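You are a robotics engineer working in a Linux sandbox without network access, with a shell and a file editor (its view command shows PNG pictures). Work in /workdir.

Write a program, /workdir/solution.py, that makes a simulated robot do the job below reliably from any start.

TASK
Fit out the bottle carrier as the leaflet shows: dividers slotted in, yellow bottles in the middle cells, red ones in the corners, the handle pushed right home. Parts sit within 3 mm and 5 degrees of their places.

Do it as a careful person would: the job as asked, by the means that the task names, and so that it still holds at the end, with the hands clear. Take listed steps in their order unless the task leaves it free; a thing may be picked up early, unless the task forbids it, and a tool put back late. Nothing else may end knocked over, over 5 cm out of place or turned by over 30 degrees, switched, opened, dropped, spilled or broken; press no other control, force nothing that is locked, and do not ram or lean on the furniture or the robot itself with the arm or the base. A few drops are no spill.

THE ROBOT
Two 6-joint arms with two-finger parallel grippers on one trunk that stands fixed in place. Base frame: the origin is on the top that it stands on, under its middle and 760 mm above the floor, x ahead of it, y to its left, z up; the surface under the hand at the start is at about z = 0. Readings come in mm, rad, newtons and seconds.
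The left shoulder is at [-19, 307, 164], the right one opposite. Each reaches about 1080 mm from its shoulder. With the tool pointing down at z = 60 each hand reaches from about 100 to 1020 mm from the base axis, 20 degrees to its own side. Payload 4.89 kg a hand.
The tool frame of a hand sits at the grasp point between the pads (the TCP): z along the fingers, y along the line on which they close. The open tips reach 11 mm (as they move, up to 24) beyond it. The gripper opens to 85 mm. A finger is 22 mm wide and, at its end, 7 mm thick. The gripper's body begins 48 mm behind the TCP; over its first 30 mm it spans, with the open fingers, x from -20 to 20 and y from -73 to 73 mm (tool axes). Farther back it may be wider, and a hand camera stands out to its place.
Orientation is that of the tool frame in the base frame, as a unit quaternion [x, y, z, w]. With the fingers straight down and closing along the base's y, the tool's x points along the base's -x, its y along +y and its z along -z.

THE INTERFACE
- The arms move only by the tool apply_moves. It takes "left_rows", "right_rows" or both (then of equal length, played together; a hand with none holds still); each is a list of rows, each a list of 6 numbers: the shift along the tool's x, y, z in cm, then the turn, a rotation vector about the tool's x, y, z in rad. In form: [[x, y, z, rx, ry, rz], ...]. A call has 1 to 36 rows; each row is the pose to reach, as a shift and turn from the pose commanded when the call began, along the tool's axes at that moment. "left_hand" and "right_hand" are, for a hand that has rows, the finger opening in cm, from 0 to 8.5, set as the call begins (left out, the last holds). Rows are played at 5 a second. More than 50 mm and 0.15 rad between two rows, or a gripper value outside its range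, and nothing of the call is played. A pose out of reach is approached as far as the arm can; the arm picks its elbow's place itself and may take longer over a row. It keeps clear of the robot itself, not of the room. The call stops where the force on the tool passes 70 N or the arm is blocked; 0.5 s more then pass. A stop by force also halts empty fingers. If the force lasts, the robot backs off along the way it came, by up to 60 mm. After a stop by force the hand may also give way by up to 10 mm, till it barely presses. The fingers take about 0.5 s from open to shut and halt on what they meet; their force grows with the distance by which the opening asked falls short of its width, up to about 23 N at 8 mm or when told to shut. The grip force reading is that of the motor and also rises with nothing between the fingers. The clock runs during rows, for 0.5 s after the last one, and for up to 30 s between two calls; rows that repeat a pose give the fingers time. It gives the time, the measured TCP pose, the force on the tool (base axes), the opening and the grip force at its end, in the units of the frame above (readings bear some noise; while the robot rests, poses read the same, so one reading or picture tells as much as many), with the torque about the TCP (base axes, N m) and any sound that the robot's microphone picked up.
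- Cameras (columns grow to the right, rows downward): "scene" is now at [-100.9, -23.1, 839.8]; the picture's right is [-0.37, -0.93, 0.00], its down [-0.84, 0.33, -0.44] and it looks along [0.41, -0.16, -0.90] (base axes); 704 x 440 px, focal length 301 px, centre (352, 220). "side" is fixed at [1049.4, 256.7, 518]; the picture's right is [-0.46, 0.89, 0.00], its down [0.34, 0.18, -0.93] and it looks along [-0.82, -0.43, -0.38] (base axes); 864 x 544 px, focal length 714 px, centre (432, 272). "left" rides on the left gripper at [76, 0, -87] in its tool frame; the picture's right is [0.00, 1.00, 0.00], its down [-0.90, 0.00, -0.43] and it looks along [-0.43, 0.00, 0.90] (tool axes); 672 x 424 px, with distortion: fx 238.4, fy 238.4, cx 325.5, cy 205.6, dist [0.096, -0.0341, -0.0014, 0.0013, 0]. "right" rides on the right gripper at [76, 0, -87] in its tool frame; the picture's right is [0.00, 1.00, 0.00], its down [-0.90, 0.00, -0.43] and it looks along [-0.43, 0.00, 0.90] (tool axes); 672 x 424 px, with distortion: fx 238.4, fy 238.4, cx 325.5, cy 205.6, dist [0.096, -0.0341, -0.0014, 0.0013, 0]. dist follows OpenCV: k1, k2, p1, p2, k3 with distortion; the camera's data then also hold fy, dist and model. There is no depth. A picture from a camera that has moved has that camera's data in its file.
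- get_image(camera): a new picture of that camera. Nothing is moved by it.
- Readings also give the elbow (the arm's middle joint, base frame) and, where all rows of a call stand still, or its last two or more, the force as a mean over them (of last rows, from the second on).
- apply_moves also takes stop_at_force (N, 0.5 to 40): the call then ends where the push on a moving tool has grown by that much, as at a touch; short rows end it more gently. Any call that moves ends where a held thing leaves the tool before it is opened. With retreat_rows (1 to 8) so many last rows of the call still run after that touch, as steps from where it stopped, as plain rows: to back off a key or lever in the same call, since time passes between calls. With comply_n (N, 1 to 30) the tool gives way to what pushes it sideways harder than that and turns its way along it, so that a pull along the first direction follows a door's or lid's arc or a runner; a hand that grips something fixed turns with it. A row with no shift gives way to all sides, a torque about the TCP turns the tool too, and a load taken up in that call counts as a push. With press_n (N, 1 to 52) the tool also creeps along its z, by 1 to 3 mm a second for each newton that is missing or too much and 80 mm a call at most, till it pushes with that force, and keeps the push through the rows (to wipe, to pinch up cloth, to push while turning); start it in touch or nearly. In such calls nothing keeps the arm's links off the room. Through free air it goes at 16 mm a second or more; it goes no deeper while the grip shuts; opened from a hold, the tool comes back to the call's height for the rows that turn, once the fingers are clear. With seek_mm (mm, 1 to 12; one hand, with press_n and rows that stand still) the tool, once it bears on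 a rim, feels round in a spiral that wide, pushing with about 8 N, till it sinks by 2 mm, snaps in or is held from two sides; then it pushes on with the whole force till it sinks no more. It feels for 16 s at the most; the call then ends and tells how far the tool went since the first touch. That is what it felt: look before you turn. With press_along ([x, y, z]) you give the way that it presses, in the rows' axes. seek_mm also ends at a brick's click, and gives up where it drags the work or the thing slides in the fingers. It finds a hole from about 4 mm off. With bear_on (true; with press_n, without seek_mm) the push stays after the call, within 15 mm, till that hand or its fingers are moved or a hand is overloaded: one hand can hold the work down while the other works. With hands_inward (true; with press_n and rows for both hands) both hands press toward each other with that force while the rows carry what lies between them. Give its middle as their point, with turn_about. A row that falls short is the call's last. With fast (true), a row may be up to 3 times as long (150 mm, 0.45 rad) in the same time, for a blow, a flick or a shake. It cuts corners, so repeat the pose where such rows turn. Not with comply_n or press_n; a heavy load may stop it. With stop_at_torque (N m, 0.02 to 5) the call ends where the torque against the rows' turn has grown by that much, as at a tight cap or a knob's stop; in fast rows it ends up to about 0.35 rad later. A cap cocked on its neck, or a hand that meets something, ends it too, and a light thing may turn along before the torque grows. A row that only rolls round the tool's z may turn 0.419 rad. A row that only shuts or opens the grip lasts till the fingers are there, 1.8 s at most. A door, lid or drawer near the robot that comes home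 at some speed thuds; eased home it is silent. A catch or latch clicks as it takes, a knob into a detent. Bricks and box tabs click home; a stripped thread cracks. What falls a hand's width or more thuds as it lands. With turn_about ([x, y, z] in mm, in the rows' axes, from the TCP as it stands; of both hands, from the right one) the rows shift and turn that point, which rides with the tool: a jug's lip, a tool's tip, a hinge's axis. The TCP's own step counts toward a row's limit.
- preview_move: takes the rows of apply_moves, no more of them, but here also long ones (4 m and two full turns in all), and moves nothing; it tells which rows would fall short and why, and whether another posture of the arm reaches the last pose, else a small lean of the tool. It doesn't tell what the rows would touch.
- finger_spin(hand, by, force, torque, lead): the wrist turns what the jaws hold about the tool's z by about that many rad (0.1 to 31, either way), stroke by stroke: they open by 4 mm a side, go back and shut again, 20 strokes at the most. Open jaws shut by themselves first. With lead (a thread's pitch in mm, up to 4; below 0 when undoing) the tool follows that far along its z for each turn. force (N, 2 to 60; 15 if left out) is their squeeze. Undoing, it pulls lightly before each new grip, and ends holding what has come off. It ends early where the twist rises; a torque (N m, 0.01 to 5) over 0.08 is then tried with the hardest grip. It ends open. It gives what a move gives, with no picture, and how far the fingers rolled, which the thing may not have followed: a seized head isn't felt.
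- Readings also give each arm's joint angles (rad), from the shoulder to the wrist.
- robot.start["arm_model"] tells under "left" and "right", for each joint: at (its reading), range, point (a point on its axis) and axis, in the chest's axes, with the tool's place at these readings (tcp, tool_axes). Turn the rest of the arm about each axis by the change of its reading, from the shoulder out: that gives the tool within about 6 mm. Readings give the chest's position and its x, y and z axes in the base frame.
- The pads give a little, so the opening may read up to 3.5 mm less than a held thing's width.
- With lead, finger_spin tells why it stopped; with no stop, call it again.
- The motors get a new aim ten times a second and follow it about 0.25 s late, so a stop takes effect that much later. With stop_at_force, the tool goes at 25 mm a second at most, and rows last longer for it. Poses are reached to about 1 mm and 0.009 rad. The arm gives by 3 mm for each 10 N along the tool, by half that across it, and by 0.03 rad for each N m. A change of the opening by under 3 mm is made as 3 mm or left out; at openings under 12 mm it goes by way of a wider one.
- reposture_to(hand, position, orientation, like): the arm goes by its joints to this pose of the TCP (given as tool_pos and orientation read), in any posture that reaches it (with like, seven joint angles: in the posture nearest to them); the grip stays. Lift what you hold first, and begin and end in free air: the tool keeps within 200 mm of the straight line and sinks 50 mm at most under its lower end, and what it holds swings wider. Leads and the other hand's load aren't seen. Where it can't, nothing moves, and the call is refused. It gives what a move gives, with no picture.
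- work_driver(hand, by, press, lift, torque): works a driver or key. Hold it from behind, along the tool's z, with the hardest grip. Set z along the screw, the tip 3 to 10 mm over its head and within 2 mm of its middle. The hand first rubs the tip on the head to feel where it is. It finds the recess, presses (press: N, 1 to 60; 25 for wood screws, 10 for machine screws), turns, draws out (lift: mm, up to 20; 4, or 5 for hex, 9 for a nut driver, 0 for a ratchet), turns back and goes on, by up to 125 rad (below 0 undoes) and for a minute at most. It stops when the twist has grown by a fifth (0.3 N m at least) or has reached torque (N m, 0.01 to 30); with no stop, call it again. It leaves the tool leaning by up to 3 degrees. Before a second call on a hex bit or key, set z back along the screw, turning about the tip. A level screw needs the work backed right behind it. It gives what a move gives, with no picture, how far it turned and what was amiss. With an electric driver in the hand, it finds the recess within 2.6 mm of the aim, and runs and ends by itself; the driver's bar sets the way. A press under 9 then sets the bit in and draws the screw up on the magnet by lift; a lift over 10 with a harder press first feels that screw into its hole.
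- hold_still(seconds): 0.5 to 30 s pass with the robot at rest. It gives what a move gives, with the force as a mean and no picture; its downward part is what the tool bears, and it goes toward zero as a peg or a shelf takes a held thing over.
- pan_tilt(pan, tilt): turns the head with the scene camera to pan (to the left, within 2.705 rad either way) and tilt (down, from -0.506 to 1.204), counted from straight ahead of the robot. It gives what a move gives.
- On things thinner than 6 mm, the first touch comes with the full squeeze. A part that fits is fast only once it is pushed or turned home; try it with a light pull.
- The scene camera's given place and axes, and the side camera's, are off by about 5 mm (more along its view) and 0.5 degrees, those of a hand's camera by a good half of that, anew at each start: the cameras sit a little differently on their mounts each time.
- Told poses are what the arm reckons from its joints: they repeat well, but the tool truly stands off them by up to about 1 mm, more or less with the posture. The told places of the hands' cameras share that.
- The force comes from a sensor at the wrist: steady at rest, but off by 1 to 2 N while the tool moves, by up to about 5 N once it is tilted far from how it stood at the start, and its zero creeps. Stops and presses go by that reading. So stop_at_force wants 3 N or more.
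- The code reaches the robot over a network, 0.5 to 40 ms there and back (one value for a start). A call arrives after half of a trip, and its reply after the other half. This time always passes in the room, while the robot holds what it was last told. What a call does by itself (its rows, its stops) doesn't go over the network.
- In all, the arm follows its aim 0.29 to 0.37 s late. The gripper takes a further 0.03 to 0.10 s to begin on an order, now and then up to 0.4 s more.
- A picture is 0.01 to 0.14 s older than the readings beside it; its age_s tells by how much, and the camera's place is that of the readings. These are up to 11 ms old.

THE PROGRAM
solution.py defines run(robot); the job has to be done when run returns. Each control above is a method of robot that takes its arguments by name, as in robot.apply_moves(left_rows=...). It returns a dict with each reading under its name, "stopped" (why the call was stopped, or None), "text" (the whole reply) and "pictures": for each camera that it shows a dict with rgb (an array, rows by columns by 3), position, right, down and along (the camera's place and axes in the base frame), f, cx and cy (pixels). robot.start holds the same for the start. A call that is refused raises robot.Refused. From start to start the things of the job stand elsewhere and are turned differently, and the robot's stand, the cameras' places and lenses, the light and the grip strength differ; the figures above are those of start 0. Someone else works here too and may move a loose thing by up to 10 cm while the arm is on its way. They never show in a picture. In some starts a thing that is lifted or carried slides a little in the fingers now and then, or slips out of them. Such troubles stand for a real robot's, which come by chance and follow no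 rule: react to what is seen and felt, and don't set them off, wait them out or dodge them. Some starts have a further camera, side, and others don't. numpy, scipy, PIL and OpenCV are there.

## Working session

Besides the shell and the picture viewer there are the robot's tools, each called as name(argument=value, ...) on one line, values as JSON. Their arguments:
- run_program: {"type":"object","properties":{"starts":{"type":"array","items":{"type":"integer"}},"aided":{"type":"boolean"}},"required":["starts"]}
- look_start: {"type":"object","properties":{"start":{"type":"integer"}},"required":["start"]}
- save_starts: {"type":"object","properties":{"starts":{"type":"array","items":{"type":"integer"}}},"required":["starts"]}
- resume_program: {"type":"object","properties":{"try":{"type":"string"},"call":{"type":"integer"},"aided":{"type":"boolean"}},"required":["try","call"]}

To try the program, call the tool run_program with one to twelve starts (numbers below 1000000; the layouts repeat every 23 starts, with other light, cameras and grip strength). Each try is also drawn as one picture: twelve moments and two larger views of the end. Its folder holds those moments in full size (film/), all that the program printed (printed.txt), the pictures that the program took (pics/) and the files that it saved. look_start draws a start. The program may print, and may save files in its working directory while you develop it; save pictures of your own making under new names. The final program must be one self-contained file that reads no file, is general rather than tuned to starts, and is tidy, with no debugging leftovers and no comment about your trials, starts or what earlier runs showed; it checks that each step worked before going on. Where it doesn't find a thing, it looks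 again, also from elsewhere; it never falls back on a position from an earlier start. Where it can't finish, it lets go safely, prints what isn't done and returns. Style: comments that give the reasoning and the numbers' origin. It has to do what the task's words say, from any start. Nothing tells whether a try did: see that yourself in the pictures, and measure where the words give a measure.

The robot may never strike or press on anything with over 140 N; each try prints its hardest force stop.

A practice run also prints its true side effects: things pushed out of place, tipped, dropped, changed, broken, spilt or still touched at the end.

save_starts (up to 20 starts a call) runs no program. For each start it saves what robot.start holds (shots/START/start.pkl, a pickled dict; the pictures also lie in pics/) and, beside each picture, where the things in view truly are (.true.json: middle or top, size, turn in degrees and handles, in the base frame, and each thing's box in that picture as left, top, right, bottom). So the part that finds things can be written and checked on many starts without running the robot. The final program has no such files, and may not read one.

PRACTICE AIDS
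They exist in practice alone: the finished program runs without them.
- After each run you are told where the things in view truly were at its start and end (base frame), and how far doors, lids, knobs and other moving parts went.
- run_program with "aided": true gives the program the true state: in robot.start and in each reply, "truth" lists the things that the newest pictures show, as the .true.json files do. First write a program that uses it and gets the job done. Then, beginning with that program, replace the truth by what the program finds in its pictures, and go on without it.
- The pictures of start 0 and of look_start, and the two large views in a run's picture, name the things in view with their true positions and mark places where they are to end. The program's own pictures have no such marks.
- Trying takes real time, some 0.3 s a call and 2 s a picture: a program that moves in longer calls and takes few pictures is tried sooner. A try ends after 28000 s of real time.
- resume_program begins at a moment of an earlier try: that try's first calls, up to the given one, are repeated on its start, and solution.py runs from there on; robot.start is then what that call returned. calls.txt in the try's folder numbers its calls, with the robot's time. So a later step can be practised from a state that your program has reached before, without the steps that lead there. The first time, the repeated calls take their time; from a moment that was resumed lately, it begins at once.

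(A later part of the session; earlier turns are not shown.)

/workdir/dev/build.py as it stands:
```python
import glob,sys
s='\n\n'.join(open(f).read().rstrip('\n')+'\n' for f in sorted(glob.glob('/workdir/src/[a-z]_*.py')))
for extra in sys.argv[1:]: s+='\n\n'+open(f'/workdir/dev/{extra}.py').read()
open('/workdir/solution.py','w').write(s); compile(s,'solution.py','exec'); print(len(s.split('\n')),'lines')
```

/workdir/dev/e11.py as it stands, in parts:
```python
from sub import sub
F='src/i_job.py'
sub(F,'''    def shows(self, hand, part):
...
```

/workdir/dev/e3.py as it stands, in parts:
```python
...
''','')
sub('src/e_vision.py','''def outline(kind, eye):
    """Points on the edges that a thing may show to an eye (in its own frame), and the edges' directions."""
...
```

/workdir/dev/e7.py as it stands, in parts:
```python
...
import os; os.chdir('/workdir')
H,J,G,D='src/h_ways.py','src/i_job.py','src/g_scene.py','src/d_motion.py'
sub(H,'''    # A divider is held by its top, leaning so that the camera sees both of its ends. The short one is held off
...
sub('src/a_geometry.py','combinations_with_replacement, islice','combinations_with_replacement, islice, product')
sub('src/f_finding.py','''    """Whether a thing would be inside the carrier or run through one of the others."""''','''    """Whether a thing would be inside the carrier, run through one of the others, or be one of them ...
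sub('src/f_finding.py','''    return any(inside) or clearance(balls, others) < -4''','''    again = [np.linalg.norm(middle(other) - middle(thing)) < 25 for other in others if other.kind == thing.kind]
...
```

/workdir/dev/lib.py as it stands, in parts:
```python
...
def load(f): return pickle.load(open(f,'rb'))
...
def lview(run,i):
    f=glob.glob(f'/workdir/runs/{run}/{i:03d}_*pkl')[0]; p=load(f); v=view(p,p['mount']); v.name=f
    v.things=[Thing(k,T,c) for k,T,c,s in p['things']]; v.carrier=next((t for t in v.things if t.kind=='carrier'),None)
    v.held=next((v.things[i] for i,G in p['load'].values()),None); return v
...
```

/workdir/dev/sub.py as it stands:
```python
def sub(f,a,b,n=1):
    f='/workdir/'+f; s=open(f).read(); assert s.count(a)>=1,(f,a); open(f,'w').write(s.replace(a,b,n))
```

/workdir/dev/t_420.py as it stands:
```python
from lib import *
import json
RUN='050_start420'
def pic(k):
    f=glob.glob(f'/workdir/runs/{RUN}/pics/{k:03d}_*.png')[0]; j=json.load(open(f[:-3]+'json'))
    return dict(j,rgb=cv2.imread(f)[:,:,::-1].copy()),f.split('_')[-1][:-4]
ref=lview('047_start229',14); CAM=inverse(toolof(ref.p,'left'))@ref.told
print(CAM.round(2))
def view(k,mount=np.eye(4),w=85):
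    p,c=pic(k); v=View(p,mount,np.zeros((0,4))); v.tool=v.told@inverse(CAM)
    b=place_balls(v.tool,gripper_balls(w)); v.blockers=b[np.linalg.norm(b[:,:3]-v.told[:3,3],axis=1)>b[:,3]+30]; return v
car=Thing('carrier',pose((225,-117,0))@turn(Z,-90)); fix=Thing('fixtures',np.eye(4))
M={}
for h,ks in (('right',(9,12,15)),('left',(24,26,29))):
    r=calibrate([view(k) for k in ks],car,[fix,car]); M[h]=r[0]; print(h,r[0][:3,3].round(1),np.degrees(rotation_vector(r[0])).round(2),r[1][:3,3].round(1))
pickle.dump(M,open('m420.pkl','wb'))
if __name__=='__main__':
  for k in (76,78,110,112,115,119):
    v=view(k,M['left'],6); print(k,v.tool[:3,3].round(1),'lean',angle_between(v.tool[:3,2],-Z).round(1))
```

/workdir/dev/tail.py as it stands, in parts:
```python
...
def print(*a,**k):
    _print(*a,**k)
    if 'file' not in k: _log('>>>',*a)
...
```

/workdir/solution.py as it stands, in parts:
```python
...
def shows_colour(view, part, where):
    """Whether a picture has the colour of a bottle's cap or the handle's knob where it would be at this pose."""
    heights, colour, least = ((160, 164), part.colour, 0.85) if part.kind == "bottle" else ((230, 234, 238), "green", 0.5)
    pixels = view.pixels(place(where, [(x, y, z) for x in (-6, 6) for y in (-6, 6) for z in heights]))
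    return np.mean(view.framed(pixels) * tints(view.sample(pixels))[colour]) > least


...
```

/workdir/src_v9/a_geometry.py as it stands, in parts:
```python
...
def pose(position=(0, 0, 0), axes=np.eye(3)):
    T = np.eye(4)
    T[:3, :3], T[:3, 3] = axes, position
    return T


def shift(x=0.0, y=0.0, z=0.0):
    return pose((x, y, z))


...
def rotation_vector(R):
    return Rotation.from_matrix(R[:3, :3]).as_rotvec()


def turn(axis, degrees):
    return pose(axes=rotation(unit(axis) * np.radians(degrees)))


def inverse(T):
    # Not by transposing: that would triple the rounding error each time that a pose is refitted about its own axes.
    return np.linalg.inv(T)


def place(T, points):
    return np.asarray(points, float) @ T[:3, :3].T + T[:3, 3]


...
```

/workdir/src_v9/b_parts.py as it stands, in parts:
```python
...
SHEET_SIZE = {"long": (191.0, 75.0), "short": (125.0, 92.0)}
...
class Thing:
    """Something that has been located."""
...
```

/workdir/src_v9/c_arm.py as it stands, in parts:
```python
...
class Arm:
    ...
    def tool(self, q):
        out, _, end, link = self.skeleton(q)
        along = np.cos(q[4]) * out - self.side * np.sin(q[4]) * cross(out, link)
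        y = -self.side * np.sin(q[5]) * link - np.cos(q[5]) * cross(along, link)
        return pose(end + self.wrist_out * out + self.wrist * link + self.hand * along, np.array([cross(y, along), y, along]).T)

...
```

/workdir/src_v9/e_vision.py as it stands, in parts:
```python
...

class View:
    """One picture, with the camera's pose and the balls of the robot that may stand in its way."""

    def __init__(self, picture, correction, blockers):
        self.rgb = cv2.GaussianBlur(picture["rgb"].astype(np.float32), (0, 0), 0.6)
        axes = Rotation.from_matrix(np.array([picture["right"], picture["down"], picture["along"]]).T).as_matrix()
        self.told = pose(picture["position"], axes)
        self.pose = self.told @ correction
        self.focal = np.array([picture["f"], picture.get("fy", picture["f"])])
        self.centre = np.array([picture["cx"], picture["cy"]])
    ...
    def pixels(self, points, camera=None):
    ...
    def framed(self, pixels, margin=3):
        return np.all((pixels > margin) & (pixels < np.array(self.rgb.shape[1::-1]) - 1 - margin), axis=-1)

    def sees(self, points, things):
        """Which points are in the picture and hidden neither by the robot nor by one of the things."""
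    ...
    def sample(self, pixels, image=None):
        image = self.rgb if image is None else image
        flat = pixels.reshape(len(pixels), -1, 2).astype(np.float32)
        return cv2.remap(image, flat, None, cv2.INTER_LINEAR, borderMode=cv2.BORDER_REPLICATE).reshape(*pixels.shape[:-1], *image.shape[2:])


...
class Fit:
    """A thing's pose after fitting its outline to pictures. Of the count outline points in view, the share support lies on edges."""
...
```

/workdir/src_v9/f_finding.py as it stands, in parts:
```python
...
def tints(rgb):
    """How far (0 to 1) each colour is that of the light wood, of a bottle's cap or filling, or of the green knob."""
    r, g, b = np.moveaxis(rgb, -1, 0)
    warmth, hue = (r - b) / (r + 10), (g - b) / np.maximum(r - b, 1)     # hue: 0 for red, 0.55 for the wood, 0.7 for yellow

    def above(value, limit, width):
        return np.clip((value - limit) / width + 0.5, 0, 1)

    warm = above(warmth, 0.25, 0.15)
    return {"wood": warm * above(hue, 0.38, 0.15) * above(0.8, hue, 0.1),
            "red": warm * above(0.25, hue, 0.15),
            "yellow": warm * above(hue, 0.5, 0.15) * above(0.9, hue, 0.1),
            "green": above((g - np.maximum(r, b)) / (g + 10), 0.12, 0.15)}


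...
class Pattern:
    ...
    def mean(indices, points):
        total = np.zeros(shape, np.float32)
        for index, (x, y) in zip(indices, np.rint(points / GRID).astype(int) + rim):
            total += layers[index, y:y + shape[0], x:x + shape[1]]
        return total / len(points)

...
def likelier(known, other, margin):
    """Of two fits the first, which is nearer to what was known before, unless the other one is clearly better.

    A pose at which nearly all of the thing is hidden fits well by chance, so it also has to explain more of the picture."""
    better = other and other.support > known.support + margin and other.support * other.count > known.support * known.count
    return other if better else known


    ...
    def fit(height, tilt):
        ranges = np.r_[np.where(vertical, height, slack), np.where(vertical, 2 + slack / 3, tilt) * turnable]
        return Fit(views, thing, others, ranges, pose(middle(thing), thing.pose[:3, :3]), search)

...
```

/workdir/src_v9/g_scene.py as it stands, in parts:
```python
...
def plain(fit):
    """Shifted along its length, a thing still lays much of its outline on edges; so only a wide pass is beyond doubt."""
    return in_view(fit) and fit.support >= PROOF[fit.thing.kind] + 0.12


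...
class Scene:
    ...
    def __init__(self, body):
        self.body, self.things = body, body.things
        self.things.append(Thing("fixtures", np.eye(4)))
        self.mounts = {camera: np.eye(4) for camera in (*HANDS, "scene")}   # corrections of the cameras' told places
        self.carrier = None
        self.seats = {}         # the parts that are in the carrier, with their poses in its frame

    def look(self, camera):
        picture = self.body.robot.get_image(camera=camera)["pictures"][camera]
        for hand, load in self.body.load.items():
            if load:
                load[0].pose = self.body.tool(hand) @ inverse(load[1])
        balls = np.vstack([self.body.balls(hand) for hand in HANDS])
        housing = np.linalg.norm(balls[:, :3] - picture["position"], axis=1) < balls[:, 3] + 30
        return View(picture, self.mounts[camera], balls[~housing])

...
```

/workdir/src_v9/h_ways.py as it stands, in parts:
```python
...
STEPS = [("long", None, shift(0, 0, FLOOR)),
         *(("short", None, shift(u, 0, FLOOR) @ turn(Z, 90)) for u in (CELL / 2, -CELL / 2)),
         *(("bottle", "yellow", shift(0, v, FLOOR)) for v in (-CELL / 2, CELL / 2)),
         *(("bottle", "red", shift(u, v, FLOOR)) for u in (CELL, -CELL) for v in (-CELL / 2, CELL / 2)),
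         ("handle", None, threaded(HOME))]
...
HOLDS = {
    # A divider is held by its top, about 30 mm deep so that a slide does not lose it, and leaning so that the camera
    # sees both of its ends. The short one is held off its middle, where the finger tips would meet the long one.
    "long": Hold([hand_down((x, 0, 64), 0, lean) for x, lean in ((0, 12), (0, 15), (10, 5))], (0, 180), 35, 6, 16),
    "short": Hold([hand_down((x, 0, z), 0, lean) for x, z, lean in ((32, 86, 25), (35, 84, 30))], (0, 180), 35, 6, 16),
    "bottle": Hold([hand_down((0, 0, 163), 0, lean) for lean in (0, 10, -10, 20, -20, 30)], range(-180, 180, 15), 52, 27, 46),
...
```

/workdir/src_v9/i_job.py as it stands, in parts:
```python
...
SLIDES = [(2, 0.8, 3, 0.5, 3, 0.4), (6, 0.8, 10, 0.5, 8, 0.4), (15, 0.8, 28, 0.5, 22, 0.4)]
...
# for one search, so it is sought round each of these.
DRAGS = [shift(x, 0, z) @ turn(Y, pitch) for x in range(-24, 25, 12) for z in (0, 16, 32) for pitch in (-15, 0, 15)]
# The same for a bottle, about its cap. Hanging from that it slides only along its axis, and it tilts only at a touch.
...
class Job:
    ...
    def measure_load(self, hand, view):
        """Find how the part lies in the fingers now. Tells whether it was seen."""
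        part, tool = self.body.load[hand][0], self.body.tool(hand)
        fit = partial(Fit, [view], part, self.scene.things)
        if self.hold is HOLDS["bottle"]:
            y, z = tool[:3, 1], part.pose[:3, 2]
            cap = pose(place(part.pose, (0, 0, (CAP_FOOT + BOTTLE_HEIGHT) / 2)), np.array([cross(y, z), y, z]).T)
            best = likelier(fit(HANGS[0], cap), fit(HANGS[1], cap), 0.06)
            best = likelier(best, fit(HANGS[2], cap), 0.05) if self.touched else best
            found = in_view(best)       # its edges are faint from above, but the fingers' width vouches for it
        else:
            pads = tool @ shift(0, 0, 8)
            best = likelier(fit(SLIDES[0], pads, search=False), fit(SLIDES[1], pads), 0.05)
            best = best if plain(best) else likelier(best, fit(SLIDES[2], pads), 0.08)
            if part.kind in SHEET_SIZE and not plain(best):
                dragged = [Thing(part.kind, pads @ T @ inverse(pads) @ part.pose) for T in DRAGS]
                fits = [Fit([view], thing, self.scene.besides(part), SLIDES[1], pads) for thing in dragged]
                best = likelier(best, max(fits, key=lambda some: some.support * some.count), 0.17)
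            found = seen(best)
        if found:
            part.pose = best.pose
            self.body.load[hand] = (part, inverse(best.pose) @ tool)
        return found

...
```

View /workdir/dev/m.png

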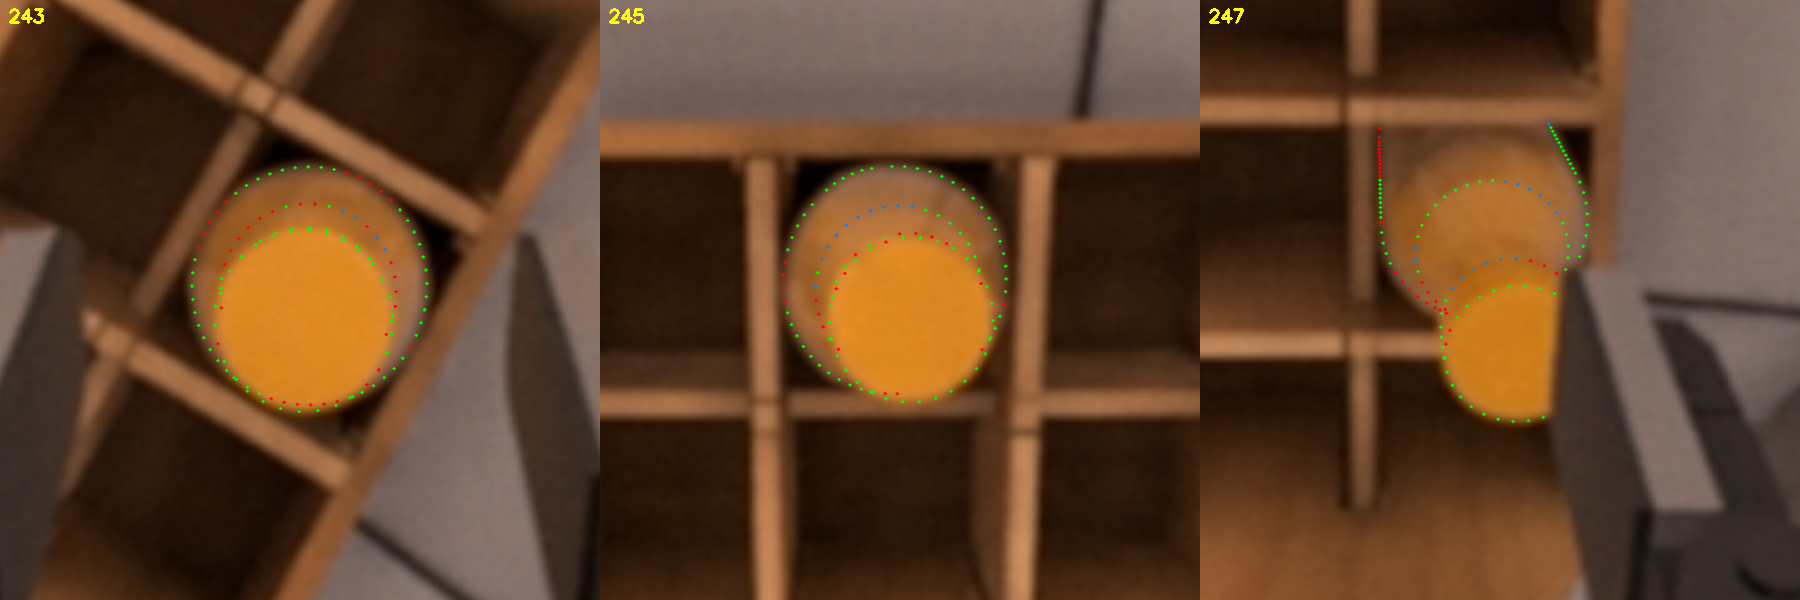

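```bash
cd /workdir/dev; cat > t_cast.py <<'E'
from lib import *
import json
def grey(rgb):
    px=cv2.blur(rgb.astype(np.float32),(5,5))[::6,::6].reshape(-1,3)
    px=px[(px.min(1)>60)&(px.max(1)<250)]
    cast=np.ones(3)
    for lim in (.3,.15,.1):
        q=px/cast; sat=1-q.min(1)/q.max(1); sel=px[sat<lim]
        m=np.median(sel/sel.mean(1,keepdims=True),0); cast=m
    return cast,len(sel)
if __name__=='__main__':
  rows=[]
  for d in sorted(glob.glob('/workdir/runs/0[345]*_start*/')):
    for cam in ('scene','right','left'):
        fs=[f for f in sorted(glob.glob(d+f'pics/*_{cam}.png')) if not f.endswith(f'000_{cam}.png')]
        if not fs: continue
        cs=np.array([grey(cv2.imread(f)[:,:,::-1])[0] for f in fs[:5]])
        rows.append((d.split('/')[-2],cam,cs.mean(0),cs.std(0).max()))
  for cam in ('scene','right','left'):
    R=[r for r in rows if r[1]==cam]; C=np.array([r[2] for r in R])
    print(cam,len(R),'r/g',np.percentile(C[:,0]/C[:,1],[0,5,50,95,100]),'b/g',np.percentile(C[:,2]/C[:,1],[0,5,50,95,100]),'within',np.percentile([r[3] for r in R],[50,95,100]))
  print([r for r in rows if '420' in r[0]])
  rows.sort(key=lambda r:r[2][0]/r[2][1]); print(*rows[:4],*rows[-6:],sep='\n')
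E
timeout 500 python t_cast.py
```

```text
scene 95 r/g [0.92 0.95 1.01 1.07 1.13] b/g [0.87 0.91 0.98 1.03 1.05] within [0.   0.   0.02]
right 97 r/g [0.82 0.92 0.98 1.04 1.16] b/g [0.91 0.96 1.03 1.08 1.16] within [0.   0.   0.01]
left 94 r/g [0.88 0.92 0.98 1.03 1.07] b/g [0.94 0.97 1.03 1.07 1.1 ] within [0.   0.01 0.01]
[('050_start420', 'scene', array([0.95, 1.01, 1.04], dtype=float32), np.float32(0.001283639)), ('050_start420', 'right', array([1.12, 0.97, 0.91], dtype=float32), np.float32(0.001512624)), ('050_start420', 'left', array([0.96, 1.  , 1.03], dtype=float32), np.float32(0.0030369586))]
('050_start471', 'right', array([0.82, 1.01, 1.17], dtype=float32), np.float32(0.00236779))
('044_start133', 'right', array([0.86, 1.  , 1.14], dtype=float32), np.float32(0.0035386258))
('044_start133', 'left', array([0.89, 1.01, 1.1 ], dtype=float32), np.float32(0.0021760697))
('047_start229', 'left', array([0.91, 1.01, 1.08], dtype=float32), np.float32(0.004212685))
('044_start127', 'scene', array([1.08, 0.99, 0.93], dtype=float32), np.float32(0.0))
('050_start403', 'scene', array([1.08, 0.99, 0.92], dtype=float32), np.float32(0.0))
('031_start76', 'scene', array([1.09, 1.01, 0.9 ], dtype=float32), np.float32(0.0))
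('040_start104', 'right', array([1.09, 1.  , 0.91], dtype=float32), np.float32(0.0))
('030_start59', 'scene', array([1.11, 0.98, 0.91], dtype=float32), np.float32(0.0003157701))
('050_start420', 'right', array([1.12, 0.97, 0.91], dtype=float32), np.float32(0.001512624))
```

```bash
cd /workdir/dev; cat > t_caps.py <<'E'
from t_cast import *
out={}
def hw(c): r,g,b=c; return ((g-b)/max(r-b,1),(r-b)/(r+10),r,(g-max(r,b))/(g+10))
for d in sorted(glob.glob('/workdir/runs/04[2-7]*_start*/')):
    run=d.split('/')[-2]; casts={}
    fs=sorted(glob.glob(d+'[0-9]*.pkl'))
    for f in fs:
        n=int(f.split('/')[-1][:3])
        if n>12 and 'shows' not in f: continue
        p=load(f)
        if p['camera'] not in casts: casts[p['camera']]=grey(p['rgb'])[0]
        if 'shows' not in f: continue
        v=lview(run,n); cast=casts[p['camera']]
        seated=[(k,T,c) for k,T,c,s in p['things'] if s]
        for j,(k,c,s) in enumerate(STEPS):
            if j<3: continue
            T=v.carrier.pose@s
            hs=(160,164) if k=='bottle' else (230,234,238)
            pts=place(T,[(x,y,z) for x in (-6,6) for y in (-6,6) for z in hs])
            px=v.pixels(pts)
            if not v.framed(px).all(): continue
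            lab=(c or 'green') if j==len(seated) else 'empty' if j>len(seated) and k=='bottle' else None
            if lab and (lab!='empty' or v.sees(pts,[]).all()):
                col=v.sample(px); t=tints(col/cast)
                out.setdefault(lab,[]).append((*hw(col.mean(0)),*hw(col.mean(0)/cast),t['yellow'].mean(),t['red'].mean(),t['green'].mean()))
for k,r in out.items():
    print(k,len(r),'hue warm r green | balanced hue warm r green | yellow red green'); print(np.percentile(r,[0,2,10,50,90,98,100],axis=0))
pickle.dump(out,open('caps.pkl','wb'))
E
timeout 560 python t_caps.py
```

```text
yellow 59 hue warm r green | balanced hue warm r green | yellow red green
[[  0.59   0.68 152.76  -0.47   0.63   0.71 168.69  -0.4    1.     0.     0.  ]
 [  0.6    0.69 157.42  -0.45   0.63   0.71 168.82  -0.4    1.     0.     0.  ]
 [  0.62   0.72 176.05  -0.43   0.64   0.73 172.32  -0.38   1.     0.     0.  ]
 [  0.65   0.77 189.73  -0.36   0.65   0.77 190.72  -0.37   1.     0.     0.  ]
 [  0.71   0.82 217.77  -0.3    0.67   0.82 216.76  -0.36   1.     0.     0.  ]
 [  0.76   0.84 224.51  -0.21   0.67   0.84 229.72  -0.35   1.     0.     0.  ]
 [  0.76   0.85 230.14  -0.19   0.68   0.84 230.35  -0.35   1.     0.     0.  ]]
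empty 336 hue warm r green | balanced hue warm r green | yellow red green
[[-20.94  -0.3   14.22  -0.57  -1.34  -0.02  15.05  -0.49   0.     0.     0.  ]
 [ -7.69  -0.08  20.09  -0.5   -0.61  -0.01  19.63  -0.46   0.     0.     0.  ]
 [  0.35   0.04  38.96  -0.42   0.42   0.03  38.83  -0.4    0.     0.     0.  ]
 [  0.5    0.47 108.68  -0.29   0.51   0.49 109.16  -0.31   0.46   0.     0.  ]
 [  0.58   0.56 153.14  -0.05   0.55   0.55 153.7   -0.02   0.76   0.     0.  ]
 [  0.71   0.59 172.85  -0.01   0.58   0.58 173.02  -0.     0.88   0.02   0.  ]
 [  1.35   0.64 186.69   0.01   0.91   0.62 189.62   0.     0.98   0.14   0.  ]]
red 116 hue warm r green | balanced hue warm r green | yellow red green
[[  0.02   0.54 111.32  -2.11   0.08   0.58 117.4   -2.04   0.     1.     0.  ]
 [  0.06   0.59 120.84  -1.99   0.08   0.61 123.86  -1.93   0.     1.     0.  ]
 [  0.07   0.62 130.23  -1.91   0.09   0.64 129.78  -1.87   0.     1.     0.  ]
 [  0.09   0.68 143.16  -1.61   0.1    0.69 145.49  -1.64   0.     1.     0.  ]
 [  0.12   0.74 162.45  -1.34   0.11   0.73 163.1   -1.38   0.     1.     0.  ]
 [  0.13   0.76 173.5   -1.22   0.12   0.75 175.36  -1.22   0.     1.     0.  ]
 [  0.13   0.78 187.95  -1.12   0.12   0.76 178.81  -1.11   0.     1.     0.  ]]
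green 88 hue warm r green | balanced hue warm r green | yellow red green
[[  0.43  -0.3   25.5   -0.43   0.46  -0.1   25.57  -0.36   0.     0.     0.  ]
 [  0.46  -0.24  49.38  -0.39   0.48  -0.09  50.52  -0.35   0.     0.     0.  ]
 [  0.49  -0.1   53.07  -0.31   0.5   -0.06  55.62  -0.33   0.     0.     0.  ]
 [  1.06   0.3   86.15   0.02   1.08   0.33  84.2    0.02   0.45   0.     0.5 ]
 [ 42.53   0.5  126.     0.35  44.72   0.51 129.04   0.36   0.53   0.     1.  ]
 [ 51.14   0.55 142.35   0.39  51.44   0.52 141.65   0.37   0.63   0.     1.  ]
 [ 53.71   0.55 149.58   0.42  53.84   0.53 149.36   0.39   0.78   0.     1.  ]]
```

```bash
cd /workdir/dev; cat > e12.py <<'E'
from sub import sub
F='src/i_job.py'
sub(F,'''            best = best if plain(best) else likelier(best, fit(SLIDES[2], pads), 0.08)
            if part.kind in SHEET_SIZE and not plain(best):
''','''            if part.kind == "handle":
                best = best if plain(best) else likelier(best, fit(SLIDES[2], pads), 0.08)
            elif best.support < 0.8:    # with one groove in its top taken for the other, a divider still scores 0.65
''')
sub(F,"some.support * some.count), 0.17)","some.support * some.count), 0.15)")
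sub(F,"for z in (0, 16, 32) for pitch","for z in (-16, 0, 16, 32) for pitch")
sub('src/e_vision.py','''class View:
''','''def colour_cast(rgb):
    """A camera's gains for red, green and blue, from a picture that is mostly grey table.

    They are up to 17 % off, which is enough to give a yellow cap the hue of the wood."""
    colours = cv2.blur(rgb.astype(np.float32), (5, 5))[::6, ::6].reshape(-1, 3)
    colours, cast = colours[(colours.min(1) > 60) & (colours.max(1) < 250)], np.ones(3)     # neither in shade nor clipped
    for saturation in (0.3, 0.15, 0.1):
        greys = colours[(colours / cast).min(1) > (1 - saturation) * (colours / cast).max(1)]
        if len(greys) > 100:
            cast = np.median(greys / greys.mean(1, keepdims=True), axis=0)
    return cast


class View:
''')
G='src/g_scene.py'
sub(G,'''        self.carrier = None
''','''        self.casts = {}         # and of their colours, from the first picture of each
        self.carrier = None
''')
sub(G,'''        for hand, load in self.body.load.items():
            if load:
                load[0].pose''','''        picture = dict(picture, rgb=picture["rgb"] / self.casts.setdefault(camera, colour_cast(picture["rgb"])))
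        for hand, load in self.body.load.items():
            if load:
                load[0].pose''')
sub('src/f_finding.py',"0.55 for the wood, 0.7 for yellow","0.52 for the wood, 0.65 for yellow")
E
python e12.py; cat > t_420d.py <<'E'
from t_420 import *
car=Thing('carrier',pose((225,-116.5,0))@turn(Z,-90))
oth=[fix,car,*[Thing(k,car.pose@s) for k,c,s in STEPS[:2]]]
def test(name,v,part,oth):
    pads=v.tool@shift(0,0,8); t=time.time()
    near=likelier(Fit([v],part,oth,SLIDES[0],pads,search=False),Fit([v],part,oth,SLIDES[1],pads),.05)
    far=max([Fit([v],Thing(part.kind,pads@T@inverse(pads)@part.pose),oth,SLIDES[1],pads) for T in DRAGS],key=lambda f:f.support*f.count)
    t=time.time()-t
    rolls=[Fit([v],Thing(part.kind,pads@turn(X,a)@inverse(pads)@far.pose),oth,(2,2,3,3,3,3),pads) for a in (-9,-4.5,0,4.5,9)]
    out=[]
    for q in [near,far]+rolls:
        d=inverse(pads)@q.pose@inverse(part.pose)@pads
        out.append(f"s{q.support:.2f} n{q.count} {d[:3,3].round().astype(int)}{np.degrees(rotation_vector(d)).round().astype(int)}")
    print(name,round(t,1),*out,sep=' | ')
G=HOLDS['short'].grips[1]
for k in (76,110,112,115):
    v=view(k,M['left'],6); test(k,v,Thing('short',v.tool@inverse(G)),oth)
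import t_420
t_420.RUN='046_start229'; i,G=ref.p['load']['left']
for k in (47,49,52,54):
    v=view(k,ref.p['mount'],6); test(k,v,Thing('long',v.tool@inverse(G)),[t for t in ref.things if t is not ref.held])
E
python t_420d.py | tail -8
```

```text
76 | 1.4 | s0.91 n44 [0 0 0][0 0 0] | s0.91 n44 [0 0 0][0 0 0] | s0.58 n109 [0 2 0][-6  0 -4] | s0.92 n53 [0 0 0][-2  0 -1] | s0.93 n44 [0 0 0][0 0 0] | s0.90 n52 [0 0 0][2 0 0] | s0.60 n110 [ 0 -2  0][6 0 3]
110 | 1.4 | s0.49 n44 [-3  0  9][0 5 0] | s0.83 n44 [-19   0  22][0 4 0] | s0.76 n113 [-19   1  22][-7  4 -2] | s0.74 n113 [-19   2  22][-6  5 -2] | s0.88 n54 [-19   0  22][0 4 1] | s0.79 n54 [-19   0  22][1 4 1] | s0.45 n112 [-19  -2  22][6 4 4]
112 | 1.5 | s0.64 n44 [ -5   0 -10][ 0 -6  0] | s0.83 n46 [-20   0  21][0 0 0] | s0.86 n113 [-20   2  21][-7  0 -2] | s0.83 n112 [-20   2  21][-6  0 -2] | s0.91 n54 [-20   0  21][0 0 1] | s0.83 n53 [-20   0  21][1 0 1] | s0.39 n107 [-20  -3  21][7 0 0]
115 | 1.4 | s0.51 n44 [-3  0 10][0 5 0] | s0.64 n46 [-19   0  22][0 6 0] | s0.79 n115 [-19   1  22][-5  6 -2] | s0.79 n115 [-19   1  22][-5  6 -2] | s0.75 n54 [-19   0  22][1 6 1] | s0.67 n52 [-19   0  22][1 6 1] | s0.50 n114 [-19  -2  22][7 6 4]
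47 | 2.2 | s0.44 n48 [-1  0 -7][ 0 -2  0] | s0.80 n59 [23  0 32][ 0 -1  0] | s0.63 n136 [23  3 31][-8  0 -2] | s0.62 n135 [23  1 32][-4 -1 -1] | s0.87 n59 [23  0 32][ 0 -1  0] | s0.85 n64 [23 -1 32][ 3 -1  0] | s0.60 n141 [23 -3 32][ 9 -1  1]
49 | 2.0 | s0.40 n50 [-6  0 -6][0 4 0] | s0.73 n61 [21  0 37][ 0 -5  0] | s0.56 n141 [21  3 37][-8 -5 -2] | s0.58 n143 [21  1 37][-2 -5 -1] | s0.77 n64 [21  0 37][ 0 -5  0] | s0.75 n66 [21 -1 37][ 2 -5  0] | s0.55 n148 [21 -2 37][ 8 -5  2]
52 | 2.1 | s0.46 n50 [-6  0 -7][0 4 0] | s0.82 n61 [21  0 37][ 0 -5  0] | s0.59 n141 [21  3 37][-8 -5 -2] | s0.60 n142 [21  1 37][-4 -5 -1] | s0.86 n64 [21  0 37][ 0 -5  0] | s0.88 n66 [21 -1 37][ 2 -5  0] | s0.58 n148 [21 -2 37][ 8 -5  2]
54 | 2.2 | s0.45 n50 [-6  0 -6][0 4 0] | s0.72 n61 [21  0 37][ 0 -5  0] | s0.55 n141 [21  3 36][-8 -5 -2] | s0.65 n61 [21  1 37][-3 -5 -1] | s0.76 n64 [21  0 37][ 0 -5  0] | s0.73 n66 [21 -1 37][ 2 -5  0] | s0.56 n148 [21 -2 37][ 8 -5  2]
```

```bash
cd /workdir/dev; python fakerun.py 0 6; python build.py; cat > t_bal.py <<'E'
from t_420 import *
car=Thing('carrier',pose((202,-115,0))@turn(Z,-85)); cast=colour_cast(pic(9)[0]['rgb']); print(cast)
for k in (243,245,247):
    p=pic(k)[0]; v=View(dict(p,rgb=p['rgb']/cast),M['right'],np.zeros((0,4)))
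    part=Thing('bottle',car.pose@STEPS[3][2],'yellow'); e=Thing('bottle',car.pose@STEPS[4][2],'yellow')
    print(k,v.rgb.dtype,shows_colour(v,part,part.pose),shows_colour(v,e,e.pose))
E
python t_bal.py | tail -4; rm -rf ../src_v10; cp -r ../src ../src_v10; cp ../solution.py ../solution_v10.py
```

```text
0 t 575 calls 155 cpu 13 lL11/12 sL9/30 sL9/30 bR11/20 bR12/0 bR12/0 bR12/0 bR10/20 bR10/10 hR3/8 hR12/0 The carrier is fitted out. | 
6 t 608 calls 166 cpu 15 lL10/12 sL9/30 sL9/30 bR10/20 bR12/0 bR12/0 bR11/20 bR11/10 bR0/37 bR12/0 hL3/13 hL12/0 The carrier is fitted out. | 
1953 lines
[1.13 0.96 0.91]
243 float32 True False
245 float32 True False
247 float32 True False
```

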